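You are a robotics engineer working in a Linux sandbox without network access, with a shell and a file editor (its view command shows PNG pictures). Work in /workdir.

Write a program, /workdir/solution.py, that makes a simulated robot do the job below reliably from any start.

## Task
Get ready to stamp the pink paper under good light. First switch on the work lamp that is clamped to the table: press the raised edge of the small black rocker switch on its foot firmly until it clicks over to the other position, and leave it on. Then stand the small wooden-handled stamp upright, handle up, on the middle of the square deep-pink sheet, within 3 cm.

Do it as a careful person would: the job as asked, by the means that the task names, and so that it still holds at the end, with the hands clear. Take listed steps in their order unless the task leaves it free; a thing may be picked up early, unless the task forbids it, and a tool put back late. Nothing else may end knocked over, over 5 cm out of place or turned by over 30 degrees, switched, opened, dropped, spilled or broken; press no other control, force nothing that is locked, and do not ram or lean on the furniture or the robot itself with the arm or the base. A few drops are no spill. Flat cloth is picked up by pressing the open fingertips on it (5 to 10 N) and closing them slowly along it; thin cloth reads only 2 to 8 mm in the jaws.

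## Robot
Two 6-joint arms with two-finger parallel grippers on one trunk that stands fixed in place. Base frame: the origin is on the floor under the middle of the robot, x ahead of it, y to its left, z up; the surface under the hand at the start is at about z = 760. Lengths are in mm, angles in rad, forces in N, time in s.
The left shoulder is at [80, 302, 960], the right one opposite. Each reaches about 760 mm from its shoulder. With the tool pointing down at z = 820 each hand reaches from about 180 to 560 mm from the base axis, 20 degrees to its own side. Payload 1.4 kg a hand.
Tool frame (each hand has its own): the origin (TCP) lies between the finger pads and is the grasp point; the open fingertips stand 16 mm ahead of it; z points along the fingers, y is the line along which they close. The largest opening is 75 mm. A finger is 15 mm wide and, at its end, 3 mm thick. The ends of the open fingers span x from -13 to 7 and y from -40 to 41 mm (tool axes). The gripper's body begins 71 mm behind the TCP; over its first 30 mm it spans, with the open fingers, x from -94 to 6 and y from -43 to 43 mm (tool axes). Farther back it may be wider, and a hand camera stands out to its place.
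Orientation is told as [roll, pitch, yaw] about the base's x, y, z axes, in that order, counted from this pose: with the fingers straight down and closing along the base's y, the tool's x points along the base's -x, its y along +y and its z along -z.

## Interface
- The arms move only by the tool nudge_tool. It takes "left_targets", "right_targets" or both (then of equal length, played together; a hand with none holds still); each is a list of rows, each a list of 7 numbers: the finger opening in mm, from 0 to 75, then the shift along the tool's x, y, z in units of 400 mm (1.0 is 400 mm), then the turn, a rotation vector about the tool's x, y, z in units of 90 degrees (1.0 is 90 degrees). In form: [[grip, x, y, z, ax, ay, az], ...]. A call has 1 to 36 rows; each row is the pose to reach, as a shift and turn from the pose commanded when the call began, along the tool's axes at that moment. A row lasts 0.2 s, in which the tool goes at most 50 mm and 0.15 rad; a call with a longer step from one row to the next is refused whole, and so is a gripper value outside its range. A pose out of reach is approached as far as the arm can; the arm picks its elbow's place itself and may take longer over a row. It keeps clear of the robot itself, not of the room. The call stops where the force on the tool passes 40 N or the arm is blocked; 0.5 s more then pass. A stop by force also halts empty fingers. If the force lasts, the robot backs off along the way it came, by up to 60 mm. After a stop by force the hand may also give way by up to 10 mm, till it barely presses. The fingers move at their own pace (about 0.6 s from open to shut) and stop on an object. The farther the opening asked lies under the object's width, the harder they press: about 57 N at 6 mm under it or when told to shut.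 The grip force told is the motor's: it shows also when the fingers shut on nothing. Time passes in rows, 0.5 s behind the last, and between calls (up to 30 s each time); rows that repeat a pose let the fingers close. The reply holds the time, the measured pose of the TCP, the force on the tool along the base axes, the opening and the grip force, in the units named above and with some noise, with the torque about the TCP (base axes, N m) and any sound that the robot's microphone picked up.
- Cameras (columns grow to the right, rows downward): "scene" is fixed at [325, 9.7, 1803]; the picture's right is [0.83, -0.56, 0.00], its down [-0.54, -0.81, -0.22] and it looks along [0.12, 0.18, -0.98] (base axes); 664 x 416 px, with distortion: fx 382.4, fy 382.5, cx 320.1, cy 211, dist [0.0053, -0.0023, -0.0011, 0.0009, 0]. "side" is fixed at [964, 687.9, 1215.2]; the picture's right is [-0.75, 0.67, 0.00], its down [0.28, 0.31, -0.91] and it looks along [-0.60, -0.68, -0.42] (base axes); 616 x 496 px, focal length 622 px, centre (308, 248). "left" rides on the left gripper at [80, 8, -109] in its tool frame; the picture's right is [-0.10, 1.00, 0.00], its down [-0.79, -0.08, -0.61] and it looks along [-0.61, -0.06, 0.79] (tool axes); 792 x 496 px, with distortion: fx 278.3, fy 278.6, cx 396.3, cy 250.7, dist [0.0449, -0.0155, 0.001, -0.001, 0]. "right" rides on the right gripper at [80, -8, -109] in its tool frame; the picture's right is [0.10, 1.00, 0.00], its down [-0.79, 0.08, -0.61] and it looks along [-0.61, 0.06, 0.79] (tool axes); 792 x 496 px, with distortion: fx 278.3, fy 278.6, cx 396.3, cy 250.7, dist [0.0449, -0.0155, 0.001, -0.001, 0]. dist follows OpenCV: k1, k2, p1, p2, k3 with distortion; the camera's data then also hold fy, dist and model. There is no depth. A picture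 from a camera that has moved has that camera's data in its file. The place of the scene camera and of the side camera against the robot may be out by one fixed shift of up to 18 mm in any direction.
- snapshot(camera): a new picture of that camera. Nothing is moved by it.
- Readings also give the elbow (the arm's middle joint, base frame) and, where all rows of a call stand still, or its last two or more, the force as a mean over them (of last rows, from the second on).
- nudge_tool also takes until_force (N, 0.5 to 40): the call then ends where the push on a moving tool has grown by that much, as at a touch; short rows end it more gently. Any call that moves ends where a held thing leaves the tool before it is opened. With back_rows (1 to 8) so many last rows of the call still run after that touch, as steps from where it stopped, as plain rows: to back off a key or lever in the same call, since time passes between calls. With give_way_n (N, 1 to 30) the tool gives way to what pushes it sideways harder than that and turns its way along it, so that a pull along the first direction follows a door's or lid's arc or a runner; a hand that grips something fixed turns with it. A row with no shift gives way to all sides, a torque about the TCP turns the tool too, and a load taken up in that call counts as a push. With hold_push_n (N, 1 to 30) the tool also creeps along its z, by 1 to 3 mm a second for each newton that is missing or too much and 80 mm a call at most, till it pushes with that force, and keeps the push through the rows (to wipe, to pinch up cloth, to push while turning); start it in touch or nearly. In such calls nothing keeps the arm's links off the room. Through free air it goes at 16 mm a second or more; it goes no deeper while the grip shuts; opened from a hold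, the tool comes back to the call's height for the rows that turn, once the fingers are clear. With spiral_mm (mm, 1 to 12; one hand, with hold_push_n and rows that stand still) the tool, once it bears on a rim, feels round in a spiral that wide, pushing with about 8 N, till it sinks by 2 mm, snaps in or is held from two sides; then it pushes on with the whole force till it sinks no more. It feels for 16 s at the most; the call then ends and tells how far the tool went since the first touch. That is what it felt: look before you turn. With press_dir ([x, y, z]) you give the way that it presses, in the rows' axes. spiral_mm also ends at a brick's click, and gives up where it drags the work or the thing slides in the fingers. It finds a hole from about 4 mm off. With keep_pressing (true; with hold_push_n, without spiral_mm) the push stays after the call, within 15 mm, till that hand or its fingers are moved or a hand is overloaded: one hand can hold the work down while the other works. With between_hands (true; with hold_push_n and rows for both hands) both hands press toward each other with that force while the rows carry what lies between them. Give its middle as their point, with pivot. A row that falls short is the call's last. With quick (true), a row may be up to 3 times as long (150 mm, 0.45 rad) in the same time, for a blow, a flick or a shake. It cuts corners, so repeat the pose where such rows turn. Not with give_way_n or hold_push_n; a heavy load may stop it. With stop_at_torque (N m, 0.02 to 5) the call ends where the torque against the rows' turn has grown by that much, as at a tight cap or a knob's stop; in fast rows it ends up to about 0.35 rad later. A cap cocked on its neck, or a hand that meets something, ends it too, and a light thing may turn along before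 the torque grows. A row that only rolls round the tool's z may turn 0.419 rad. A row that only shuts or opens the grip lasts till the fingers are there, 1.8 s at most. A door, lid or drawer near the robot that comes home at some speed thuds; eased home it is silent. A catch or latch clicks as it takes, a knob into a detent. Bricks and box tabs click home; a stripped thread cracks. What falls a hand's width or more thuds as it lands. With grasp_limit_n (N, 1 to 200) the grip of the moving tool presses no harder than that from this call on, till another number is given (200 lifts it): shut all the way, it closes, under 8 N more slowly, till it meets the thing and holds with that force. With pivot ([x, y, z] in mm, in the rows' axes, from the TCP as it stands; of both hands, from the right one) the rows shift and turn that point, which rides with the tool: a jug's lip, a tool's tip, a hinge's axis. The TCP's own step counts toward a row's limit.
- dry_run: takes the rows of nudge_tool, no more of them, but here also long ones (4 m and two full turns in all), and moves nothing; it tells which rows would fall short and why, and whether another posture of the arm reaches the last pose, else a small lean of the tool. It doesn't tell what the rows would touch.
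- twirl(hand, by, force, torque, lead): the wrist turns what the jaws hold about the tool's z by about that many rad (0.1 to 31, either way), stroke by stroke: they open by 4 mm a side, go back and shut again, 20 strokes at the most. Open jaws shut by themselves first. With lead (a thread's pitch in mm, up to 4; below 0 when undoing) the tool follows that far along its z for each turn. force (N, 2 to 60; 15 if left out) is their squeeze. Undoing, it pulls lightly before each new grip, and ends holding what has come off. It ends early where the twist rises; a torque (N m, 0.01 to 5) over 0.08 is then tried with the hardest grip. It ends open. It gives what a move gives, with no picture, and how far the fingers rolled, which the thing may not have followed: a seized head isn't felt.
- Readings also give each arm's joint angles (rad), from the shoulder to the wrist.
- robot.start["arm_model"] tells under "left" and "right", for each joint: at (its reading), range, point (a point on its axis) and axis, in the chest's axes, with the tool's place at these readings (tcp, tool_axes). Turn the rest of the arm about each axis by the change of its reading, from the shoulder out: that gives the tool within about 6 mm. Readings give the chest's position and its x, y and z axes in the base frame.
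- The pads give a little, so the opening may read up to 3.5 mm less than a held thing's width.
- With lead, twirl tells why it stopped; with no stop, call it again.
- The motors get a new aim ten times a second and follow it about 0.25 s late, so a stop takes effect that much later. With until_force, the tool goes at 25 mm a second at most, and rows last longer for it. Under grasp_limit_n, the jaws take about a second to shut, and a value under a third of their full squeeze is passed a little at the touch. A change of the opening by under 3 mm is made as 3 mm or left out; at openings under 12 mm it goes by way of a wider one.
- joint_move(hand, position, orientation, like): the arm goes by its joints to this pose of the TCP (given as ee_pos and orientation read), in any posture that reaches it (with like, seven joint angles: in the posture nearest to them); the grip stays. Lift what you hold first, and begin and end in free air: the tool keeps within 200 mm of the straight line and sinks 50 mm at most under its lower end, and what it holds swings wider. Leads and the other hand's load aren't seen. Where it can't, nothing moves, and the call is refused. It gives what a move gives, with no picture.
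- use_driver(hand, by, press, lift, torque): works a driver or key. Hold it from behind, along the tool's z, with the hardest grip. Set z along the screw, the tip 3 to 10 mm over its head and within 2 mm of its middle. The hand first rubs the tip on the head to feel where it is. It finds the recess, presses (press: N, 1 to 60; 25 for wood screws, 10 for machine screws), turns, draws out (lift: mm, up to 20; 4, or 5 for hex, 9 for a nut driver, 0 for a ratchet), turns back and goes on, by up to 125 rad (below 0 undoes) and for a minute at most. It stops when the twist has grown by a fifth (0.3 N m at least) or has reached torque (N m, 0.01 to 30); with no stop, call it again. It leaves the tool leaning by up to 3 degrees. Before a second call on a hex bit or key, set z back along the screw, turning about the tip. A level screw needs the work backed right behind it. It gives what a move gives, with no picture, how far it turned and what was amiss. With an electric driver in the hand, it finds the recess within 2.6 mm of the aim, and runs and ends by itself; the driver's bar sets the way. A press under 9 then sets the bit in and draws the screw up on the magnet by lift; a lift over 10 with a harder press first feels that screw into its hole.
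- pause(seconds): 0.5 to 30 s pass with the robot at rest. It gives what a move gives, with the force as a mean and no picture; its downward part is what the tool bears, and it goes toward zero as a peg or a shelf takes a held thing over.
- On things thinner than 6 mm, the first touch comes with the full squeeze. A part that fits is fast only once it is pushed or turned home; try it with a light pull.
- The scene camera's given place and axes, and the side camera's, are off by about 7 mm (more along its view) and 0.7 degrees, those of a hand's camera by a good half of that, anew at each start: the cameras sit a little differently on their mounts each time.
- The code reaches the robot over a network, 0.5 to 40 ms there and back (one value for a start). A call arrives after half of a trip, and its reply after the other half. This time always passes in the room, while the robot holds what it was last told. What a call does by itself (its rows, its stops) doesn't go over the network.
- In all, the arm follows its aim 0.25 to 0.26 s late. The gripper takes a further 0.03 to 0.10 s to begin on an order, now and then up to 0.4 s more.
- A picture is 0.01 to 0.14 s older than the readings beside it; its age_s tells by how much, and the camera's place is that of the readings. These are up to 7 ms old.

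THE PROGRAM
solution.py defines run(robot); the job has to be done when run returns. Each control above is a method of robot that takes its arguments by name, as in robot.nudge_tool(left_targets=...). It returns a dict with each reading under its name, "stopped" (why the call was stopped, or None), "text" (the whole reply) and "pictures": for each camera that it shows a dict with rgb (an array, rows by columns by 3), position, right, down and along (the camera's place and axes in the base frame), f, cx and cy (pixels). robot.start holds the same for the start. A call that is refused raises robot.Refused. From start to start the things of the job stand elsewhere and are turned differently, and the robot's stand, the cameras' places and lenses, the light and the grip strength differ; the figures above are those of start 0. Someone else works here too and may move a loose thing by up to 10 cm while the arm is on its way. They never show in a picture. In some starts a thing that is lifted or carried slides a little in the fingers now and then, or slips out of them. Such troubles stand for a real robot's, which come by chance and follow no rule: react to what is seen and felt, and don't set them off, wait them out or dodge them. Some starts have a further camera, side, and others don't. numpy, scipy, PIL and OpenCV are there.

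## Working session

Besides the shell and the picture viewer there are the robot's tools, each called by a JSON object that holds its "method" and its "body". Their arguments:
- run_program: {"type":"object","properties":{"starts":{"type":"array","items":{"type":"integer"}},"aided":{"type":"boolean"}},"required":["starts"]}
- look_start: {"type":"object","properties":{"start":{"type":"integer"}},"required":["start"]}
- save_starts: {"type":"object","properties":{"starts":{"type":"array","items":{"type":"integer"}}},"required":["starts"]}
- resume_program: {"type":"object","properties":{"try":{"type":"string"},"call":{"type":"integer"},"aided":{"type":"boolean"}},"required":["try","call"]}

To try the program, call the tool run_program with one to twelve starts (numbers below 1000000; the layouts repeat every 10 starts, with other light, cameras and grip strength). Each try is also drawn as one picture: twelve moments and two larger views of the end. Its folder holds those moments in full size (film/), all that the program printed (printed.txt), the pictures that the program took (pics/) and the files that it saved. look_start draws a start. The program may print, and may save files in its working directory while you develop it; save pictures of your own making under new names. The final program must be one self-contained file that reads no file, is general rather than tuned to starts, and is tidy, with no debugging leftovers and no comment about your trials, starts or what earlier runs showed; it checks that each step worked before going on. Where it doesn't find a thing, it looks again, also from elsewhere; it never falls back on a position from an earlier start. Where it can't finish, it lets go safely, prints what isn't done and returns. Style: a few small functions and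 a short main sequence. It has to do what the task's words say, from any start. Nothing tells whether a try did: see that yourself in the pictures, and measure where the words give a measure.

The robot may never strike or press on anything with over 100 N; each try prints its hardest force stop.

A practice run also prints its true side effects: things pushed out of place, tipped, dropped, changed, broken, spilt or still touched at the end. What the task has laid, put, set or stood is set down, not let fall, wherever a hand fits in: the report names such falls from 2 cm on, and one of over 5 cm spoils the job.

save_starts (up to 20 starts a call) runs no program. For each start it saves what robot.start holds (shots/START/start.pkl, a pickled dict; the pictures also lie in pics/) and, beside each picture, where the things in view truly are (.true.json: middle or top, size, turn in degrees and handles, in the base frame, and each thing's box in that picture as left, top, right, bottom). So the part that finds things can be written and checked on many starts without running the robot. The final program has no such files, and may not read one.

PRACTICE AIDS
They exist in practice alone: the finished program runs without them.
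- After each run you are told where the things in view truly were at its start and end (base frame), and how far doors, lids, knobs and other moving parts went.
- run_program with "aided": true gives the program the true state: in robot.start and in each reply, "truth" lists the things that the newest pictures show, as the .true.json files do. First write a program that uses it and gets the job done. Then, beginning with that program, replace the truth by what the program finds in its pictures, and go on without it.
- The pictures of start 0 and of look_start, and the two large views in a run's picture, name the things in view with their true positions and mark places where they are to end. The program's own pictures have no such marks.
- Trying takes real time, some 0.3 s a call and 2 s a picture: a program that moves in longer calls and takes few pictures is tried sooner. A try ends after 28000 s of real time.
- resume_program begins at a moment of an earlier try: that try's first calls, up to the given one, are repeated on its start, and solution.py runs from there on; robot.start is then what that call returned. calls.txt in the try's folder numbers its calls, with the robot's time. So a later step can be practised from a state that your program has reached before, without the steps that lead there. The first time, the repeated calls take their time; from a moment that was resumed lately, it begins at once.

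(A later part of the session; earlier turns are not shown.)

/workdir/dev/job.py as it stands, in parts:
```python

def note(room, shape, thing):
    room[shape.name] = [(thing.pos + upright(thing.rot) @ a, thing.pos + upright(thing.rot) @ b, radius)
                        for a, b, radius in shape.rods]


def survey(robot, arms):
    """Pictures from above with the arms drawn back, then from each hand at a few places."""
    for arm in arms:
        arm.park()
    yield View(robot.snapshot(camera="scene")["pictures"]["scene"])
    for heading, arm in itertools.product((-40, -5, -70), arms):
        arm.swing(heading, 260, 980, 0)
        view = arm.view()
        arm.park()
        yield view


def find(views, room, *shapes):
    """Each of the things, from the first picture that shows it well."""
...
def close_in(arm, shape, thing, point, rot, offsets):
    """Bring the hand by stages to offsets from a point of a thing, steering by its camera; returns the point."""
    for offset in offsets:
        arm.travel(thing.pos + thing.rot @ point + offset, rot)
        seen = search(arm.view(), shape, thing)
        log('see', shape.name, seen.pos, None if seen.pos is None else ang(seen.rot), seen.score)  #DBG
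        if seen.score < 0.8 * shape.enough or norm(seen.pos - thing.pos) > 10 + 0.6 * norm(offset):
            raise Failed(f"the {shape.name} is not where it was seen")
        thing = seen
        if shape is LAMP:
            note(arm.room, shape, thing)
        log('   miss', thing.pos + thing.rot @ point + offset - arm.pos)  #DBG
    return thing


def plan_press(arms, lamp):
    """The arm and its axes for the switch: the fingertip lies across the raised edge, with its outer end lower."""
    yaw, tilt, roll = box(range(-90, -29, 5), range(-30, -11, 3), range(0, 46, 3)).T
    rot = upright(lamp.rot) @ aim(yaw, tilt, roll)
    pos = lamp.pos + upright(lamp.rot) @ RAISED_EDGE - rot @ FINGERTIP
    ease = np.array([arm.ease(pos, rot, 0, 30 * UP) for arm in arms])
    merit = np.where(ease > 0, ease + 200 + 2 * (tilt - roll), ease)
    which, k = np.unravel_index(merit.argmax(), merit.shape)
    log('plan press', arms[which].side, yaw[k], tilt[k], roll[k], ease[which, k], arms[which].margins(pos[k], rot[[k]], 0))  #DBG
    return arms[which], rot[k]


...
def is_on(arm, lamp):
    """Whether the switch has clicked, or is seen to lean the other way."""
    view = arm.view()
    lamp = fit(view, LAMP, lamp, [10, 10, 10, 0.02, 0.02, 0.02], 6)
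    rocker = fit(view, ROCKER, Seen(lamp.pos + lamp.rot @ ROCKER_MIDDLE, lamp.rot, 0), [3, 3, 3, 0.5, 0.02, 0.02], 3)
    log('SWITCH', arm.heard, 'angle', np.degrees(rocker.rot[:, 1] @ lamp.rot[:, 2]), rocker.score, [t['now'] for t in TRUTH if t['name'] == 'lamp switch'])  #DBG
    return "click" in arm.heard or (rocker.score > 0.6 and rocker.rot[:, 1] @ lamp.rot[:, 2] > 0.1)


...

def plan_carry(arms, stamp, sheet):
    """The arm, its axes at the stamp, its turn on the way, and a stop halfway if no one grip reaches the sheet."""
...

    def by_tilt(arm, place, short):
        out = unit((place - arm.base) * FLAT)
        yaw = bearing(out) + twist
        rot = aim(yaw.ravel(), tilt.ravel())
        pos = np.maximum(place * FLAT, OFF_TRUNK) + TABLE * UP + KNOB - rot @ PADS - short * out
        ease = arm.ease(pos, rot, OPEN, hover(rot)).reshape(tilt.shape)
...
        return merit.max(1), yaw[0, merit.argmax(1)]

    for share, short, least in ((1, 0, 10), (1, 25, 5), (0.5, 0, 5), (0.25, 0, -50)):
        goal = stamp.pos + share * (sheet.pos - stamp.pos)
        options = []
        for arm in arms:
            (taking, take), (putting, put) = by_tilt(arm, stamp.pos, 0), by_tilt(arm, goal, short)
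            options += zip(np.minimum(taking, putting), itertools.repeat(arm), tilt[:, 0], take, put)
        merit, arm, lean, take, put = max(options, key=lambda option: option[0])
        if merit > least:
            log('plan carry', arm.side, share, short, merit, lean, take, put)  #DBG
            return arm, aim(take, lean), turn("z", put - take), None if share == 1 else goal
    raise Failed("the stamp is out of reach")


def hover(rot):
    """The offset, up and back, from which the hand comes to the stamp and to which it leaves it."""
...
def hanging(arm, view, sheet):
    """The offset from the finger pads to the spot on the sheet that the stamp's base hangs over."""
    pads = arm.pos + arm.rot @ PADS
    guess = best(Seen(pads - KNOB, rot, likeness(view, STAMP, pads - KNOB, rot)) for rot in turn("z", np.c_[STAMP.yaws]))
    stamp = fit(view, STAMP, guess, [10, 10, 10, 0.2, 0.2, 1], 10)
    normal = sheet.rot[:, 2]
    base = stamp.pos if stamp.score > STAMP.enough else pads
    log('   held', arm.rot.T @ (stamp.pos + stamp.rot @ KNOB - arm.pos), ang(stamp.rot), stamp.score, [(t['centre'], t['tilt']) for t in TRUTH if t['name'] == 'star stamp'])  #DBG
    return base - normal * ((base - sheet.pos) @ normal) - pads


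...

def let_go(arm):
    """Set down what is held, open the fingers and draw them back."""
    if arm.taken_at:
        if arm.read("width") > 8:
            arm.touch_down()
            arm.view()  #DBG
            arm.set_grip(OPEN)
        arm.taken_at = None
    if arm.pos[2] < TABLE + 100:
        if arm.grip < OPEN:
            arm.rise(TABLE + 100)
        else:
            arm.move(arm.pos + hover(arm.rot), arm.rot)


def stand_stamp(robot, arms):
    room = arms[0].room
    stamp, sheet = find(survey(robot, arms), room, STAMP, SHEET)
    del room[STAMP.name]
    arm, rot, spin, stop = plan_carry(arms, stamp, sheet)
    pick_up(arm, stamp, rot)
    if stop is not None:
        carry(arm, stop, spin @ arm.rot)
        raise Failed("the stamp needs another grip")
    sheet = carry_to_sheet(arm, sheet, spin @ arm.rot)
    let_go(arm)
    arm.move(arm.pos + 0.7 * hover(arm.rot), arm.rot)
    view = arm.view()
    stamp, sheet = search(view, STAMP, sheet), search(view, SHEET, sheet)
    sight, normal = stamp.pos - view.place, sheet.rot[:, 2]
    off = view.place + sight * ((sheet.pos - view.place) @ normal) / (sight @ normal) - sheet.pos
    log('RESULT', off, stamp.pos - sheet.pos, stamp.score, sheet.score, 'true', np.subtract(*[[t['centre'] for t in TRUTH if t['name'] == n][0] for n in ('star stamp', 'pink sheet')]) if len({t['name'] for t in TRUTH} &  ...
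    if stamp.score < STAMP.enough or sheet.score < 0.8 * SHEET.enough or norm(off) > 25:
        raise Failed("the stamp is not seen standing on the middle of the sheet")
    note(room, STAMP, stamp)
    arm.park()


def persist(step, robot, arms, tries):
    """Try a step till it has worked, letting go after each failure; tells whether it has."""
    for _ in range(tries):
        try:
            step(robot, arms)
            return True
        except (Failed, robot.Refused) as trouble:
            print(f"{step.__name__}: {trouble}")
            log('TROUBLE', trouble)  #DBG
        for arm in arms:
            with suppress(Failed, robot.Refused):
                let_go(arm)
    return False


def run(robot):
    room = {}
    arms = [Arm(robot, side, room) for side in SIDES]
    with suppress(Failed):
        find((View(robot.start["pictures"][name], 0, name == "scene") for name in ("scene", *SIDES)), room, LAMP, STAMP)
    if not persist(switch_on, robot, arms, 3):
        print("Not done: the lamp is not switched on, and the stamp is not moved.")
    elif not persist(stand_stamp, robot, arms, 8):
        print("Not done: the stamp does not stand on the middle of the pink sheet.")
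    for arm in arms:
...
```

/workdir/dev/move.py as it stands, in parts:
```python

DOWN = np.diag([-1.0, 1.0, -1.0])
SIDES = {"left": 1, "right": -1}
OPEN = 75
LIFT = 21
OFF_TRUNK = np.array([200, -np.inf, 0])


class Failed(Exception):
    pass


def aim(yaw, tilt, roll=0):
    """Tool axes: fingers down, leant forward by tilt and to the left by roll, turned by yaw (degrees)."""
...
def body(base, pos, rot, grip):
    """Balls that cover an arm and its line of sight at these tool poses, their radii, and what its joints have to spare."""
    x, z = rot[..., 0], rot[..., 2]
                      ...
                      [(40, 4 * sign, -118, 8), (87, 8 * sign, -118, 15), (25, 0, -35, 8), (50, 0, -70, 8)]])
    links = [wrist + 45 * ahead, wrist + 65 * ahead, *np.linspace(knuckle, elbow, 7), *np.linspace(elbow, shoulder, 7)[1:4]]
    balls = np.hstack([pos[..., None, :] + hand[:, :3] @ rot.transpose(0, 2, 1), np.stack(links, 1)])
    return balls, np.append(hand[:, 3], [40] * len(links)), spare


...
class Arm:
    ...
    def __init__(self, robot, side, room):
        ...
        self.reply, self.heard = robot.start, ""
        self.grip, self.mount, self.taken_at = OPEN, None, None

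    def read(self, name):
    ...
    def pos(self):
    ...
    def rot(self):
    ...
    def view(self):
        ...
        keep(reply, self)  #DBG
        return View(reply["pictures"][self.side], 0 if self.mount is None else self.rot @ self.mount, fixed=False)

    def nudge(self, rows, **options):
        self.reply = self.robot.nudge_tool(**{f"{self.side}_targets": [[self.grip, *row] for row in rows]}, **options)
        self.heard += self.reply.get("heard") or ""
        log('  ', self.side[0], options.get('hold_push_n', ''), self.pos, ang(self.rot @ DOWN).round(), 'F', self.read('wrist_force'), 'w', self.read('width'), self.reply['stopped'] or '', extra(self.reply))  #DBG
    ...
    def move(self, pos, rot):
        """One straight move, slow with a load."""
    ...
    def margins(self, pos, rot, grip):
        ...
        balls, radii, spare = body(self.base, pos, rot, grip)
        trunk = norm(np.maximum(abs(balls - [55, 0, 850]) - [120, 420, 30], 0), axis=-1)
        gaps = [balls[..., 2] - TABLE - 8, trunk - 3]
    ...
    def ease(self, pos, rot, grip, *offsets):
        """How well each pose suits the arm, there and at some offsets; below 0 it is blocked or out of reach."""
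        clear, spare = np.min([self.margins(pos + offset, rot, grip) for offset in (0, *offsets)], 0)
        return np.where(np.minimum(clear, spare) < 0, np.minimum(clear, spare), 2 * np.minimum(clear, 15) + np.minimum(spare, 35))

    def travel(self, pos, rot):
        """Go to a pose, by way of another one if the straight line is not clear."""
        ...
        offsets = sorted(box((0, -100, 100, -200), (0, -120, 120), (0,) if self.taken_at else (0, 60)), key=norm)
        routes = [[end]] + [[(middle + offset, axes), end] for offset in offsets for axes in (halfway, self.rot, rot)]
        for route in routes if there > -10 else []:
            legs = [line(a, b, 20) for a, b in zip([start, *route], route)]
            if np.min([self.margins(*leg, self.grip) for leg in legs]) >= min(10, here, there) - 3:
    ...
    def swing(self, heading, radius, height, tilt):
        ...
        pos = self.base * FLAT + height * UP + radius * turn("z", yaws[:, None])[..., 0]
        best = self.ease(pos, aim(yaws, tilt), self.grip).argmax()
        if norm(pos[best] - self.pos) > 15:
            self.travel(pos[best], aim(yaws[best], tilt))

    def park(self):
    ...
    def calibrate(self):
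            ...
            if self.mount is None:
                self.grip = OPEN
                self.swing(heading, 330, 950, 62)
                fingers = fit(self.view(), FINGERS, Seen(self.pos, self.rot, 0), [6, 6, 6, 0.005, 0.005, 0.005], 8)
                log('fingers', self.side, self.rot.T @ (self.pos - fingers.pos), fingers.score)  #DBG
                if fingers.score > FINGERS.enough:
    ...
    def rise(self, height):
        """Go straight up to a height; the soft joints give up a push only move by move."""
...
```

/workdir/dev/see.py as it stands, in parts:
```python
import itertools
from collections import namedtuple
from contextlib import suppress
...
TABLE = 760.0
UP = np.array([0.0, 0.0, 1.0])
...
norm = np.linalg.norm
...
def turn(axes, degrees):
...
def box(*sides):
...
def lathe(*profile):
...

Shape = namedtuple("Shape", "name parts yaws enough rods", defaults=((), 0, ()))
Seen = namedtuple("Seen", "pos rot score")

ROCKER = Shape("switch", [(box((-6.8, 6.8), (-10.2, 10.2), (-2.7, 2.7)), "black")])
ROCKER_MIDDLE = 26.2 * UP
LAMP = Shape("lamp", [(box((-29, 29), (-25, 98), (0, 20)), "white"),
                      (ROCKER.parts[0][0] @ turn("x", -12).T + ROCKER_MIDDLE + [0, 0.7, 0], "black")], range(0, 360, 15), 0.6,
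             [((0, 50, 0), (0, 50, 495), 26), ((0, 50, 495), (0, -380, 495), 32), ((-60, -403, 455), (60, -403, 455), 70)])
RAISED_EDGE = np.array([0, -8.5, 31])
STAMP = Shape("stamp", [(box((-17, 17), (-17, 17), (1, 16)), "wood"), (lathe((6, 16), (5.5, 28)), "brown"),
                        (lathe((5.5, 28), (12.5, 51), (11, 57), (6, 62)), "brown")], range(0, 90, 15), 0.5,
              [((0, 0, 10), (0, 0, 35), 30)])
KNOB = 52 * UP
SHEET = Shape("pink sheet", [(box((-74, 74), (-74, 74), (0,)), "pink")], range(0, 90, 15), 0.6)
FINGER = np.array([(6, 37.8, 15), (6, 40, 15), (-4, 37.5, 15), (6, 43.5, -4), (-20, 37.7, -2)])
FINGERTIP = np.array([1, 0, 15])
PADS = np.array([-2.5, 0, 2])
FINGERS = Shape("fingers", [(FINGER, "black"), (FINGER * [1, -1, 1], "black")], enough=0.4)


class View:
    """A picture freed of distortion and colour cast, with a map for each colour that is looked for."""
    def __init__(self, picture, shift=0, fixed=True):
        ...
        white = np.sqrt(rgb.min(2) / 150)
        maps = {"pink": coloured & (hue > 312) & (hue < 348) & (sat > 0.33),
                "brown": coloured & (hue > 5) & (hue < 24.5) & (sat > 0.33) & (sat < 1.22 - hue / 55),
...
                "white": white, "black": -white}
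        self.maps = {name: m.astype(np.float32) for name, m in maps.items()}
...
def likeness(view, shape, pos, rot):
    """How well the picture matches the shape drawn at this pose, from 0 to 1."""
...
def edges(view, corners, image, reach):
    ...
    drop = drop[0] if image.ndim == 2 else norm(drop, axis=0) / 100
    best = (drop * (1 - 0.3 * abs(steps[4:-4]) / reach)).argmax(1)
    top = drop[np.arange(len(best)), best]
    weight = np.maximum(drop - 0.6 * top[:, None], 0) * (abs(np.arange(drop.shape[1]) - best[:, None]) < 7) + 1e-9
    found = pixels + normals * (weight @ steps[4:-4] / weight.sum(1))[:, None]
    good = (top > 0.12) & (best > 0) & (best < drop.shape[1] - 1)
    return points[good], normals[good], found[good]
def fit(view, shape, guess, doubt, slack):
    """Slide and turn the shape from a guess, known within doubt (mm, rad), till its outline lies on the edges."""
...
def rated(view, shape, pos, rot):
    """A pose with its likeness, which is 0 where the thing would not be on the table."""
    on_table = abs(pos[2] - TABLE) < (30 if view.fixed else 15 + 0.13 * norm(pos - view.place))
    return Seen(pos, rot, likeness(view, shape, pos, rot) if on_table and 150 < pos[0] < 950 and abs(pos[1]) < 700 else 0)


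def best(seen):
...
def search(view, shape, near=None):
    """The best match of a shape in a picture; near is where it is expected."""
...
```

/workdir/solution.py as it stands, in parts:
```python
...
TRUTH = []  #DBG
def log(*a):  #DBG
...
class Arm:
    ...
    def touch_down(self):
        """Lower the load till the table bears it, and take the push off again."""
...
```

```bash
cd /workdir/dev; python3 - <<'E'
def sub(f,a,b):
    s=open(f).read(); assert s.count(a)==1,(f,a,s.count(a)); open(f,'w').write(s.replace(a,b))
sub('see.py','import itertools\n','''"""Switch on the work lamp, then stand the stamp on the middle of the pink sheet.

Things are found by fitting simple solids to the pictures: roughly from above, then from ever closer with the
camera of the hand that works on them. Lengths are in mm, in the base frame unless said otherwise.
"""
import itertools
''')
sub('see.py','''Shape = namedtuple("Shape", "name parts yaws enough rods", defaults=((), 0, ()))
Seen = namedtuple("Seen", "pos rot score")

ROCKER = Shape("switch", [(box((-6.8, 6.8), (-10.2, 10.2), (-2.7, 2.7)), "black")])
ROCKER_MIDDLE = 26.2 * UP
LAMP = Shape("lamp", [(box((-29, 29), (-25, 98), (0, 20)), "white"),
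                      (ROCKER.parts[0][0] @ turn("x", -12).T + ROCKER_MIDDLE + [0, 0.7, 0], "black")], range(0, 360, 15), 0.6,
             [((0, 50, 0), (0, 50, 495), 26), ((0, 50, 495), (0, -380, 495), 32), ((-60, -403, 455), (60, -403, 455), 70)])
RAISED_EDGE = np.array([0, -8.5, 31])
STAMP = Shape("stamp", [(box((-17, 17), (-17, 17), (1, 16)), "wood"), (lathe((6, 16), (5.5, 28)), "brown"),
                        (lathe((5.5, 28), (12.5, 51), (11, 57), (6, 62)), "brown")], range(0, 90, 15), 0.5,
              [((0, 0, 10), (0, 0, 35), 30)])
KNOB = 52 * UP
SHEET = Shape("pink sheet", [(box((-74, 74), (-74, 74), (0,)), "pink")], range(0, 90, 15), 0.6)
FINGER = np.array([(6, 37.8, 15), (6, 40, 15), (-4, 37.5, 15), (6, 43.5, -4), (-20, 37.7, -2)])
FINGERTIP = np.array([1, 0, 15])
PADS = np.array([-2.5, 0, 2])
FINGERS = Shape("fingers", [(FINGER, "black"), (FINGER * [1, -1, 1], "black")], enough=0.4)

''','''# ---- The things ----
# A shape has convex parts with their colours, the turns worth trying, the likeness that counts as a find,
# and rods (end, end, radius) that the arms keep off. The lamp's origin is on the table under its switch.

Shape = namedtuple("Shape", "name parts yaws enough rods", defaults=((), 0, ()))
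Seen = namedtuple("Seen", "pos rot score")

ROCKER = Shape("switch", [(box((-6.8, 6.8), (-10.2, 10.2), (-2.7, 2.7)), "black")], enough=0.6)
ROCKER_MIDDLE = 26.2 * UP
RAISED_EDGE = np.array([0, -8.5, 31])
LAMP = Shape("lamp", [(box((-29, 29), (-25, 98), (0, 20)), "white"),
                      (ROCKER.parts[0][0] @ turn("x", -12).T + ROCKER_MIDDLE + [0, 0.7, 0], "black")],
             yaws=range(0, 360, 15), enough=0.6,
             rods=[((0, 50, 0), (0, 50, 495), 26), ((0, 50, 495), (0, -380, 495), 32),
                   ((-60, -403, 455), (60, -403, 455), 70)])
STAMP = Shape("stamp", [(box((-17, 17), (-17, 17), (1, 16)), "wood"), (lathe((6, 16), (5.5, 28)), "brown"),
                        (lathe((5.5, 28), (12.5, 51), (11, 57), (6, 62)), "brown")],
              yaws=range(0, 90, 15), enough=0.5, rods=[((0, 0, 10), (0, 0, 35), 30)])
KNOB = 52 * UP
SHEET = Shape("pink sheet", [(box((-74, 74), (-74, 74), (0,)), "pink")], yaws=range(0, 90, 15), enough=0.6)

# In the tool's frame: the ends of the open fingers, the point that presses and the point that holds.
FINGER = np.array([(6, 37.8, 15), (6, 40, 15), (-4, 37.5, 15), (6, 43.5, -4), (-20, 37.7, -2)])
FINGERS = Shape("fingers", [(FINGER, "black"), (FINGER * [1, -1, 1], "black")], enough=0.4)
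FINGERTIP = np.array([1, 0, 15])
PADS = np.array([-2.5, 0, 2])


# ---- Seeing ----
''')
sub('see.py','''    best = (drop * (1 - 0.3 * abs(steps[4:-4]) / reach)).argmax(1)
    top = drop[np.arange(len(best)), best]
    weight = np.maximum(drop - 0.6 * top[:, None], 0) * (abs(np.arange(drop.shape[1]) - best[:, None]) < 7) + 1e-9
''','''    peak = (drop * (1 - 0.3 * abs(steps[4:-4]) / reach)).argmax(1)
    top = drop[np.arange(len(peak)), peak]
    weight = np.maximum(drop - 0.6 * top[:, None], 0) * (abs(np.arange(drop.shape[1]) - peak[:, None]) < 7) + 1e-9
''')
sub('see.py','good = (top > 0.12) & (best > 0) & (best < drop.shape[1] - 1)','good = (top > 0.12) & (peak > 0) & (peak < drop.shape[1] - 1)')
sub('see.py','''    on_table = abs(pos[2] - TABLE) < (30 if view.fixed else 15 + 0.13 * norm(pos - view.place))
    return Seen(pos, rot, likeness(view, shape, pos, rot) if on_table and 150 < pos[0] < 950 and abs(pos[1]) < 700 else 0)
''','''    level = abs(pos[2] - TABLE) < (30 if view.fixed else 15 + 0.13 * norm(pos - view.place))
    on_table = level and 150 < pos[0] < 950 and abs(pos[1]) < 700
    return Seen(pos, rot, likeness(view, shape, pos, rot) if on_table else 0)
''')
sub('see.py','''        maps = {"pink": coloured & (hue > 312) & (hue < 348) & (sat > 0.33),
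                "brown": coloured & (hue > 5) & (hue < 24.5) & (sat > 0.33) & (sat < 1.22 - hue / 55),
                "wood": coloured & (hue > 24.5) & (hue < 47) & (sat > np.minimum(0.2, 0.6 - val / 450)) & (sat < 0.75),
''','''        pale = np.minimum(0.2, 0.6 - val / 450)
        maps = {"pink": coloured & (hue > 312) & (hue < 348) & (sat > 0.33),
                "brown": coloured & (hue > 5) & (hue < 24.5) & (sat > 0.33) & (sat < 1.22 - hue / 55),
                "wood": coloured & (hue > 24.5) & (hue < 47) & (sat > pale) & (sat < 0.75),
''')
sub('move.py','''

DOWN = np.diag([-1.0, 1.0, -1.0])
SIDES = {"left": 1, "right": -1}
OPEN = 75
LIFT = 21
OFF_TRUNK = np.array([200, -np.inf, 0])


class Failed(Exception):
    pass
''','''

# ---- Moving ----

DOWN = np.diag([-1.0, 1.0, -1.0])
SIDES = {"left": 1, "right": -1}
OPEN = 75
LIFT = 21  # the stamp is carried low, so that it comes to no harm if it slips
TRUNK_MIDDLE, TRUNK_HALF = np.array([(55, 0, 850), (120, 420, 30)])
OFF_TRUNK = np.array([200, -np.inf, 0])  # least coordinates at which the fingers rise past the trunk


class Failed(Exception):
    """A step has not worked."""
''')
sub('move.py','abs(balls - [55, 0, 850]) - [120, 420, 30]','abs(balls - TRUNK_MIDDLE) - TRUNK_HALF')
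sub('move.py','"""Balls that cover an arm and its line of sight at these tool poses, their radii, and what its joints have to spare."""',
 '"""Balls that cover an arm and its line of sight at these tool poses, their radii, and the reach to spare."""')
sub('move.py','''    links = [wrist + 45 * ahead, wrist + 65 * ahead, *np.linspace(knuckle, elbow, 7), *np.linspace(elbow, shoulder, 7)[1:4]]
''','''    links = [wrist + 45 * ahead, wrist + 65 * ahead,
             *np.linspace(knuckle, elbow, 7), *np.linspace(elbow, shoulder, 7)[1:4]]
''')
sub('move.py','''        self.grip, self.mount, self.taken_at = OPEN, None, None
''','''        self.grip = OPEN
        self.mount = None  # the camera's shift on the hand, once it is measured
        self.taken_at = None  # the tool's height when it took the stamp, while it holds it
''')
sub('move.py','''        return View(reply["pictures"][self.side], 0 if self.mount is None else self.rot @ self.mount, fixed=False)
''','''        shift = 0 if self.mount is None else self.rot @ self.mount
        return View(reply["pictures"][self.side], shift, fixed=False)
''')
sub('move.py','''        self.reply = self.robot.nudge_tool(**{f"{self.side}_targets": [[self.grip, *row] for row in rows]}, **options)
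''','''        options[f"{self.side}_targets"] = [[self.grip, *row] for row in rows]
        self.reply = self.robot.nudge_tool(**options)
''')
sub('move.py','''        return np.where(np.minimum(clear, spare) < 0, np.minimum(clear, spare), 2 * np.minimum(clear, 15) + np.minimum(spare, 35))
''','''        least = np.minimum(clear, spare)
        return np.where(least < 0, least, 2 * np.minimum(clear, 15) + np.minimum(spare, 35))
''')
sub('move.py','''        routes = [[end]] + [[(middle + offset, axes), end] for offset in offsets for axes in (halfway, self.rot, rot)]
        for route in routes if there > -10 else []:
''','''        detours = [[(middle + offset, axes), end] for offset in offsets for axes in (halfway, self.rot, rot)]
        for route in [[end], *detours] if there > -10 else []:
''')
sub('move.py','''        best = self.ease(pos, aim(yaws, tilt), self.grip).argmax()
        if norm(pos[best] - self.pos) > 15:
            self.travel(pos[best], aim(yaws[best], tilt))
''','''        k = self.ease(pos, aim(yaws, tilt), self.grip).argmax()
        if norm(pos[k] - self.pos) > 15:
            self.travel(pos[k], aim(yaws[k], tilt))
''')
sub('job.py','''

def note(room, shape, thing):
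''','''

# ---- Finding ----

def note(room, shape, thing):
    """Enter a thing as an obstacle for the arms."""
''')
sub('job.py','returns the point."""','returns the thing."""')
sub('job.py','"""Bring the hand by stages to offsets from a point of a thing, steering by its camera; returns the thing."""','"""Bring the hand by stages to offsets from a point of a thing, and return the thing as last seen."""')
sub('job.py','def plan_press(arms, lamp):','# ---- The lamp ----\n\ndef plan_press(arms, lamp):')
sub('job.py','def plan_carry(arms, stamp, sheet):','# ---- The stamp ----\n\ndef plan_carry(arms, stamp, sheet):')
sub('job.py','def persist(step, robot, arms, tries):','# ---- The job ----\n\ndef persist(step, robot, arms, tries):')
sub('job.py','''    rocker = fit(view, ROCKER, Seen(lamp.pos + lamp.rot @ ROCKER_MIDDLE, lamp.rot, 0), [3, 3, 3, 0.5, 0.02, 0.02], 3)
''','''    level = Seen(lamp.pos + lamp.rot @ ROCKER_MIDDLE, lamp.rot, 0)
    rocker = fit(view, ROCKER, level, [3, 3, 3, 0.5, 0.02, 0.02], 3)
''')
sub('job.py','rocker.score > 0.6 and','rocker.score > ROCKER.enough and')
sub('job.py','''    guess = best(Seen(pads - KNOB, rot, likeness(view, STAMP, pads - KNOB, rot)) for rot in turn("z", np.c_[STAMP.yaws]))
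''','''    turns = turn("z", np.c_[STAMP.yaws])
    guess = best(Seen(pads - KNOB, rot, likeness(view, STAMP, pads - KNOB, rot)) for rot in turns)
''')
sub('job.py','''    if arm.pos[2] < TABLE + 100:
        if arm.grip < OPEN:
            arm.rise(TABLE + 100)''','''    if arm.pos[2] < TABLE + 100:
        if arm.grip < OPEN:
            arm.rise(TABLE + 115)''')
sub('job.py','''def stand_stamp(robot, arms):
    room = arms[0].room
''','''def check_stand(arm, sheet):
    """Look from further back whether the stamp stands upright on the middle of the sheet."""
    arm.move(arm.pos + 0.7 * hover(arm.rot), arm.rot)
    view = arm.view()
    stamp, sheet = search(view, STAMP, sheet), search(view, SHEET, sheet)
    sight, normal = stamp.pos - view.place, sheet.rot[:, 2]
    off = view.place + sight * ((sheet.pos - view.place) @ normal) / (sight @ normal) - sheet.pos
@@LOG
    if stamp.score < STAMP.enough or sheet.score < 0.8 * SHEET.enough or norm(off) > 25:
        raise Failed("the stamp is not seen standing on the middle of the sheet")
    note(arm.room, STAMP, stamp)


def stand_stamp(robot, arms):
    room = arms[0].room
''')
s=open('job.py').read()
i=s.index('    let_go(arm)\n    arm.move(arm.pos + 0.7'); j=s.index('    arm.park()\n\n\n# ---- The job')
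logline=[l for l in s[i:j].split('\n') if 'RESULT' in l][0]
s=s[:i]+'    let_go(arm)\n    check_stand(arm, sheet)\n'+s[j:]
s=s.replace('@@LOG',logline)
s=s.replace('''    with suppress(Failed):
        find((View(robot.start["pictures"][name], 0, name == "scene") for name in ("scene", *SIDES)), room, LAMP, STAMP)
''','''    pictures = robot.start["pictures"]
    with suppress(Failed):
        find((View(pictures[name], fixed=name == "scene") for name in ("scene", *SIDES)), room, LAMP, STAMP)
''')
open('job.py','w').write(s)
E
cat > final.sh <<'E'
#!/bin/bash
cd /workdir/dev; cat see.py move.py job.py | grep -v '#DBG$' > ../solution.py; python3 -m py_compile ../solution.py && wc -l ../solution.py
awk 'length>120{print "LONG",NR,length}' ../solution.py; grep -n "log(\|TRUTH\|truth\|open(" ../solution.py; python3 -m pyflakes ../solution.py 2>/dev/null
E
chmod +x final.sh; ./final.sh; sed -n '/^# ---- Finding/,$p' ../solution.py | sed -n '95,240p'
```

```text
685 ../solution.py
        spot = lamp.pos + lamp.rot @ edge - rot @ FINGERTIP
        arm.rise(spot[2] + 30)
        arm.move(spot + stages[0], rot)
        if is_on(arm, lamp):
            return
    raise Failed("the switch has not gone over")


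# ---- The stamp ----

def plan_carry(arms, stamp, sheet):
    """The arm, its axes at the stamp, its turn on the way, and a stop halfway if no one grip reaches the sheet."""
    tilt, twist = np.meshgrid(np.arange(-36, 61, 3), np.arange(-80, 81, 10), indexing="ij")

    def by_tilt(arm, place, short):
        out = unit((place - arm.base) * FLAT)
        yaw = bearing(out) + twist
        rot = aim(yaw.ravel(), tilt.ravel())
        pos = np.maximum(place * FLAT, OFF_TRUNK) + TABLE * UP + KNOB - rot @ PADS - short * out
        ease = arm.ease(pos, rot, OPEN, hover(rot)).reshape(tilt.shape)
        merit = np.where(ease > 0, ease - 0.2 * abs(twist) - 0.2 * abs(tilt), -np.inf)
        return merit.max(1), yaw[0, merit.argmax(1)]

    for share, short, least in ((1, 0, 10), (1, 25, 5), (0.5, 0, 5), (0.25, 0, -50)):
        goal = stamp.pos + share * (sheet.pos - stamp.pos)
        options = []
        for arm in arms:
            (taking, take), (putting, put) = by_tilt(arm, stamp.pos, 0), by_tilt(arm, goal, short)
            options += zip(np.minimum(taking, putting), itertools.repeat(arm), tilt[:, 0], take, put)
        merit, arm, lean, take, put = max(options, key=lambda option: option[0])
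        if merit > least:
            return arm, aim(take, lean), turn("z", put - take), None if share == 1 else goal
    raise Failed("the stamp is out of reach")


def hover(rot):
    """The offset, up and back, from which the hand comes to the stamp and to which it leaves it."""
    return 60 * UP - 60 * rot[..., 2] * FLAT


def check_hold(arm):
    if not 8 < arm.read("width") < 30:
        raise Failed("the stamp is not in the fingers")


def pick_up(arm, stamp, rot):
    """Take the stamp by its knob and lift it clear of the table."""
    arm.calibrate()
    arm.grip = OPEN
    stamp = close_in(arm, STAMP, stamp, KNOB, rot, [hover(rot) - rot @ PADS])
    rot = stamp.rot @ upright(stamp.rot).T @ rot
    stamp = close_in(arm, STAMP, stamp, KNOB, rot, np.outer((0.55, 0.3, 0.12), hover(rot)) - rot @ PADS)
    arm.move(stamp.pos + stamp.rot @ KNOB - rot @ PADS, rot)
    arm.set_grip(0)
    arm.taken_at = arm.pos[2]
    check_hold(arm)
    arm.rise(arm.taken_at + LIFT)
    check_hold(arm)


def carry(arm, place, rot, short=0):
    """Bring the stamp over a place or short of it, as far as the arm reaches."""
    pos = (place - rot @ PADS) * FLAT + (arm.taken_at + LIFT) * UP
    points = pos - np.arange(short, 300, 2)[:, None] * unit((pos - arm.base) * FLAT)
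    spare = body(arm.base, points, np.tile(rot, (len(points), 1, 1)), 0)[2]
    arm.travel(points[(spare > 2).argmax()], rot)
    check_hold(arm)


def hanging(arm, view, sheet):
    """The offset from the finger pads to the spot on the sheet that the stamp's base hangs over."""
    pads = arm.pos + arm.rot @ PADS
    turns = turn("z", np.c_[STAMP.yaws])
    guess = best(Seen(pads - KNOB, rot, likeness(view, STAMP, pads - KNOB, rot)) for rot in turns)
    stamp = fit(view, STAMP, guess, [10, 10, 10, 0.2, 0.2, 1], 10)
    normal = sheet.rot[:, 2]
    base = stamp.pos if stamp.score > STAMP.enough else pads
    return base - normal * ((base - sheet.pos) @ normal) - pads


def carry_to_sheet(arm, sheet, rot):
    """Bring the stamp over the middle of the sheet, steering by the hand's camera."""
    for _ in range(4):
        carry(arm, sheet.pos, rot, 75)
        expected, sheet = sheet, search(arm.view(), SHEET, sheet)
        if sheet.score < 0.8 * SHEET.enough:
            raise Failed("the hand's camera does not show the pink sheet")
        if norm((sheet.pos - expected.pos) * FLAT) < 35:
            carry(arm, sheet.pos, rot, 20)
            view = arm.view()
            closer = fit(view, SHEET, sheet, [10, 10, 4, 0.02, 0.02, 0.05], 12)
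            if closer.score > 0.8 * SHEET.enough:
                carry(arm, closer.pos - hanging(arm, view, closer), rot, -6)
                return closer
    raise Failed("the pink sheet does not stay in one place")


def let_go(arm):
    """Set down what is held, open the fingers and draw them back."""
    if arm.taken_at:
        if arm.read("width") > 8:
            arm.touch_down()
            arm.set_grip(OPEN)
        arm.taken_at = None
    if arm.pos[2] < TABLE + 100:
        if arm.grip < OPEN:
            arm.rise(TABLE + 115)
        else:
            arm.move(arm.pos + hover(arm.rot), arm.rot)


def check_stand(arm, sheet):
    """Look from further back whether the stamp stands upright on the middle of the sheet."""
    arm.move(arm.pos + 0.7 * hover(arm.rot), arm.rot)
    view = arm.view()
    stamp, sheet = search(view, STAMP, sheet), search(view, SHEET, sheet)
    sight, normal = stamp.pos - view.place, sheet.rot[:, 2]
    off = view.place + sight * ((sheet.pos - view.place) @ normal) / (sight @ normal) - sheet.pos
    if stamp.score < STAMP.enough or sheet.score < 0.8 * SHEET.enough or norm(off) > 25:
        raise Failed("the stamp is not seen standing on the middle of the sheet")
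    note(arm.room, STAMP, stamp)


def stand_stamp(robot, arms):
    room = arms[0].room
    stamp, sheet = find(survey(robot, arms), room, STAMP, SHEET)
    del room[STAMP.name]
    arm, rot, spin, stop = plan_carry(arms, stamp, sheet)
    pick_up(arm, stamp, rot)
    if stop is not None:
        carry(arm, stop, spin @ arm.rot)
        raise Failed("the stamp needs another grip")
    sheet = carry_to_sheet(arm, sheet, spin @ arm.rot)
    let_go(arm)
    check_stand(arm, sheet)
    arm.park()


# ---- The job ----

def persist(step, robot, arms, tries):
    """Try a step till it has worked, letting go after each failure; tells whether it has."""
    for _ in range(tries):
        try:
            step(robot, arms)
            return True
```

```bash
cd /workdir/dev; python3 - <<'E'
def sub(f,a,b):
    s=open(f).read(); assert s.count(a)==1,(f,a,s.count(a)); open(f,'w').write(s.replace(a,b))
sub('job.py','''            arm.touch_down()
''','''            with suppress(Failed):
                arm.touch_down()
''')
sub('job.py','''    """Bring the stamp over a place or short of it, as far as the arm reaches."""''','''    """Bring the stamp over a place, or short of it (past it if negative), as far as the arm reaches."""''')
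sub('job.py','''    """Bring the stamp over the middle of the sheet, steering by the hand's camera."""''','''    """Bring the stamp over the middle of the sheet by the hand's camera; a little past it, as it sinks inward."""''')
E
./final.sh; cp ../solution.py final_v1.py
```

```text
686 ../solution.py
```

{"method": "run_program", "body": {"starts": [1000,1001,1002,1003,1004,1005,1006,1007,1008,1009]}}

```text
start 1000: the program ran to its end; ended at 73 s after 47 calls; force stops 0; side effects: none; picture: runs/027_start1000/film.png
truly, at the start (base frame, mm): lamp switch middle [635.0, 361.0, 785.0], turned to -12.0 degrees (shut -12.0, open 12.0); star stamp middle [389.0, 64.0, 791.0], turned 9.0 degrees; pink sheet middle [770.0, 210.0, 760.0], its own corners [[690.0, 277.0, 760.0], [703.0, 130.0, 760.0], [850.0, 143.0, 760.0], [837.0, 290.0, 760.0]], 100% lying open; green paper offcut middle [585.0, -125.0, 761.0], its own corners [[565.0, -96.0, 761.0], [595.0, -159.0, 762.0], [605.0, -154.0, 762.0], [576.0, -91.0, 761.0]], 100% lying open; folded white sheet middle [664.0, -412.0, 762.0], its own corners [[717.0, -299.0, 760.0], [757.0, -502.0, 760.0], [756.0, -504.0, 761.0], [713.0, -298.0, 761.0]], 52% lying open; pink paper offcut middle [635.0, -115.0, 761.0], its own corners [[641.0, -87.0, 761.0], [613.0, -134.0, 761.0], [630.0, -144.0, 761.0], [657.0, -96.0, 761.0]], 100% lying open; purple paper offcut middle [695.0, -138.0, 761.0], its own corners [[671.0, -139.0, 761.0], [713.0, -154.0, 762.0], [719.0, -137.0, 762.0], [677.0, -122.0, 761.0]], 100% lying open; pink woven strip middle [625.0, 15.0, 760.0], its own corners [[604.0, 95.0, 760.0], [621.0, -67.0, 760.0], [646.0, -64.0, 760.0], [629.0, 97.0, 760.0]], 100% lying open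; artificial rose posy middle [806.0, -210.0, 781.0], turned -90.0 degrees; lamp arm middle [635.0, 222.0, 1253.0], turned to 0.0 degrees (shut 0.0, open 60.0); orange woven strip middle [655.0, 18.0, 761.0], its own corners [[634.0, 100.0, 761.0], [651.0, -65.0, 761.0], [676.0, -63.0, 761.0], [659.0, 102.0, 761.0]], 100% lying open; woven paper mat middle [670.0, 20.0, 761.0], its own corners [[578.0, 86.0, 760.0], [593.0, -63.0, 760.0], [762.0, -46.0, 760.0], [747.0, 104.0, 760.0]], 100% lying open; red mechanical pencil middle [704.0, -587.0, 764.0], turned 114.0 degrees
truly, at the end (base frame, mm): lamp switch middle [635.0, 359.0, 785.0], turned to 11.8 degrees (shut -12.0, open 12.0); star stamp middle [760.0, 216.0, 791.0], turned 35.0 degrees; pink sheet middle [771.0, 208.0, 760.0], its own corners [[691.0, 276.0, 760.0], [703.0, 128.0, 760.0], [850.0, 140.0, 760.0], [839.0, 288.0, 760.0]], 100% lying open; middle table drawer middle [470.0, -400.0, 660.0], slid to 0.0 (shut 0.0, open 320.0); folded white sheet middle [664.0, -412.0, 762.0], its own corners [[717.0, -299.0, 760.0], [757.0, -502.0, 760.0], [756.0, -504.0, 761.0], [713.0, -298.0, 761.0]], 52% lying open; green paper offcut middle [585.0, -125.0, 761.0], its own corners [[565.0, -96.0, 761.0], [595.0, -159.0, 762.0], [605.0, -154.0, 762.0], [576.0, -91.0, 761.0]], 100% lying open
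truly, parts that move: lamp switch turns from -12 (shut) to 12 (open) degrees: -12 at the start, -12 to 11.9 on the way, 11.8 at the end; lamp arm turns from 0 (shut) to 60 (open) degrees: 0 at the start, 0 to 0 on the way, 0 at the end; left table drawer slides from 0 (shut) to 320 (open) mm: -0 at the start, -0 to -0 on the way, -0 at the end; lamp head turns from 0 (shut) to 45 (open) degrees: 0 at the start, 0 to 0 on the way, 0 at the end; middle table drawer slides from 0 (shut) to 320 (open) mm: 0 at the start, 0 to 0 on the way, 0 at the end; blue ink pad lid turns from 0 (shut) to 125 (open) degrees: -0 at the start, -0 to -0 on the way, -0 at the end

start 1001: the program ran to its end; ended at 85 s after 54 calls; force stops 0; side effects: none; picture: runs/027_start1001/film.png
truly, at the start (base frame, mm): lamp switch middle [485.0, 210.0, 785.0], turned to -12.0 degrees (shut -12.0, open 12.0); star stamp middle [394.0, -110.0, 791.0], turned -32.0 degrees; pink sheet middle [620.0, 60.0, 760.0], its own corners [[540.0, 127.0, 760.0], [553.0, -20.0, 760.0], [700.0, -7.0, 760.0], [687.0, 140.0, 760.0]], 100% lying open; lamp head middle [484.0, -193.0, 1208.0], turned to 0.0 degrees (shut 0.0, open 45.0); pink woven strip middle [475.0, -135.0, 760.0], its own corners [[454.0, -56.0, 760.0], [471.0, -217.0, 760.0], [496.0, -214.0, 760.0], [479.0, -53.0, 760.0]], 100% lying open; lamp arm middle [485.0, 72.0, 1253.0], turned to 0.0 degrees (shut 0.0, open 60.0); orange woven strip middle [505.0, -132.0, 761.0], its own corners [[484.0, -50.0, 761.0], [501.0, -216.0, 761.0], [526.0, -213.0, 761.0], [509.0, -48.0, 761.0]], 100% lying open; woven paper mat middle [520.0, -130.0, 761.0], its own corners [[428.0, -64.0, 760.0], [443.0, -214.0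, 760.0], [612.0, -196.0, 760.0], [597.0, -47.0, 760.0]], 100% lying open; purple woven strip middle [535.0, -129.0, 761.0], its own corners [[514.0, -49.0, 760.0], [531.0, -210.0, 760.0], [556.0, -208.0, 760.0], [539.0, -47.0, 760.0]], 100% lying open; green paper offcut middle [435.0, -275.0, 761.0], its own corners [[415.0, -246.0, 761.0], [445.0, -309.0, 762.0], [455.0, -304.0, 762.0], [426.0, -241.0, 761.0]], 100% lying open; white woven strip middle [565.0, -125.0, 761.0], its own corners [[544.0, -44.0, 761.0], [561.0, -209.0, 761.0], [586.0, -207.0, 760.0], [568.0, -42.0, 760.0]], 100% lying open; pink paper offcut middle [485.0, -265.0, 761.0], its own corners [[491.0, -237.0, 761.0], [463.0, -284.0, 761.0], [480.0, -294.0, 761.0], [507.0, -246.0, 761.0]], 100% lying open; purple paper offcut middle [545.0, -288.0, 761.0], its own corners [[521.0, -289.0, 761.0], [563.0, -304.0, 762.0], [569.0, -288.0, 762.0], [527.0, -272.0, 761.0]], 100% lying open
truly, at the end (base frame, mm): lamp switch middle [485.0, 209.0, 785.0], turned to 12.0 degrees (shut -12.0, open 12.0); star stamp middle [616.0, 55.0, 791.0], turned -4.0 degrees; pink sheet middle [621.0, 59.0, 760.0], its own corners [[540.0, 127.0, 760.0], [553.0, -21.0, 760.0], [701.0, -8.0, 760.0], [688.0, 140.0, 760.0]], 100% lying open; green paper offcut middle [435.0, -275.0, 761.0], its own corners [[415.0, -246.0, 761.0], [445.0, -309.0, 762.0], [455.0, -304.0, 762.0], [426.0, -241.0, 761.0]], 100% lying open; pink paper offcut middle [485.0, -265.0, 761.0], its own corners [[491.0, -237.0, 761.0], [463.0, -284.0, 761.0], [480.0, -294.0, 761.0], [507.0, -246.0, 761.0]], 100% lying open; folded white sheet middle [514.0, -562.0, 762.0], its own corners [[567.0, -449.0, 760.0], [607.0, -653.0, 760.0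], [606.0, -654.0, 761.0], [563.0, -448.0, 761.0]], 52% lying open; purple paper offcut middle [545.0, -288.0, 761.0], its own corners [[521.0, -289.0, 761.0], [563.0, -304.0, 762.0], [569.0, -288.0, 762.0], [527.0, -272.0, 761.0]], 100% lying open; pink woven strip middle [475.0, -135.0, 760.0], its own corners [[454.0, -56.0, 760.0], [471.0, -217.0, 760.0], [496.0, -214.0, 760.0], [479.0, -53.0, 760.0]], 100% lying open; artificial rose posy middle [656.0, -360.0, 781.0], turned -90.0 degrees; orange woven strip middle [505.0, -132.0, 761.0], its own corners [[484.0, -50.0, 761.0], [501.0, -216.0, 761.0], [526.0, -213.0, 761.0], [509.0, -48.0, 761.0]], 100% lying open; woven paper mat middle [520.0, -130.0, 761.0], its own corners [[428.0, -64.0, 760.0], [443.0, -214.0, 760.0], [612.0, -196.0, 760.0], [597.0, -47.0, 760.0]], 100% lying open; purple woven strip middle [535.0, -129.0, 761.0], its own corners [[514.0, -49.0, 760.0], [531.0, -210.0, 760.0], [556.0, -208.0, 760.0], [539.0, -47.0, 760.0]], 100% lying open; lamp head middle [484.0, -193.0, 1208.0], turned to 0.0 degrees (shut 0.0, open 45.0); white woven strip middle [565.0, -125.0, 761.0], its own corners [[544.0, -44.0, 761.0], [561.0, -209.0, 761.0], [586.0, -207.0, 760.0], [568.0, -42.0, 760.0]], 100% lying open
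truly, parts that move: lamp switch turns from -12 (shut) to 12 (open) degrees: -12 at the start, -12 to 12 on the way, 12 at the end; lamp head turns from 0 (shut) to 45 (open) degrees: 0 at the start, 0 to 0 on the way, 0 at the end; lamp arm turns from 0 (shut) to 60 (open) degrees: 0 at the start, 0 to 0 on the way, 0 at the end; blue ink pad lid turns from 0 (shut) to 125 (open) degrees: -0 at the start, -0 to -0 on the way, -0 at the end

start 1002: the program ran to its end; ended at 81 s after 51 calls; force stops 0; side effects: none; picture: runs/027_start1002/film.png
truly, at the start (base frame, mm): lamp switch middle [485.0, 211.0, 785.0], turned to -12.0 degrees (shut -12.0, open 12.0); star stamp middle [297.0, 53.0, 791.0], turned 100.0 degrees; pink sheet middle [620.0, 60.0, 760.0], its own corners [[540.0, 127.0, 760.0], [553.0, -20.0, 760.0], [700.0, -7.0, 760.0], [687.0, 140.0, 760.0]], 100% lying open; green paper offcut middle [435.0, -275.0, 761.0], its own corners [[415.0, -246.0, 761.0], [445.0, -309.0, 762.0], [455.0, -304.0, 762.0], [426.0, -241.0, 761.0]], 100% lying open; pink paper offcut middle [485.0, -265.0, 761.0], its own corners [[491.0, -237.0, 761.0], [463.0, -284.0, 761.0], [480.0, -294.0, 761.0], [507.0, -246.0, 761.0]], 100% lying open; purple paper offcut middle [545.0, -288.0, 761.0], its own corners [[521.0, -289.0, 761.0], [563.0, -304.0, 762.0], [569.0, -287.0, 762.0], [527.0, -272.0, 761.0]], 100% lying open; pink woven strip middle [475.0, -135.0, 760.0], its own corners [[454.0, -55.0, 760.0], [471.0, -217.0, 760.0], [496.0, -214.0, 760.0], [479.0, -53.0, 760.0]], 100% lying open; orange woven strip middle [505.0, -132.0, 761.0], its own corners [[484.0, -50.0, 761.0], [501.0, -215.0, 761.0], [526.0, -213.0, 761.0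], [509.0, -48.0, 761.0]], 100% lying open; woven paper mat middle [520.0, -130.0, 761.0], its own corners [[428.0, -64.0, 760.0], [443.0, -213.0, 760.0], [612.0, -196.0, 760.0], [597.0, -46.0, 760.0]], 100% lying open; purple woven strip middle [535.0, -128.0, 761.0], its own corners [[514.0, -49.0, 760.0], [531.0, -210.0, 760.0], [556.0, -208.0, 760.0], [539.0, -47.0, 760.0]], 100% lying open; white woven strip middle [565.0, -125.0, 761.0], its own corners [[544.0, -44.0, 761.0], [561.0, -209.0, 761.0], [586.0, -206.0, 760.0], [568.0, -41.0, 760.0]], 100% lying open; artificial rose posy middle [656.0, -360.0, 781.0], turned -90.0 degrees; folded white sheet middle [514.0, -562.0, 762.0], its own corners [[567.0, -449.0, 760.0], [607.0, -652.0, 760.0], [606.0, -654.0, 761.0], [563.0, -448.0, 761.0]], 52% lying open; lamp arm middle [485.0, 72.0, 1253.0], turned to 0.0 degrees (shut 0.0, open 60.0); lamp head middle [484.0, -193.0, 1208.0], turned to 0.0 degrees (shut 0.0, open 45.0); eraser middle [725.0, -480.0, 766.0], turned -110.0 degrees
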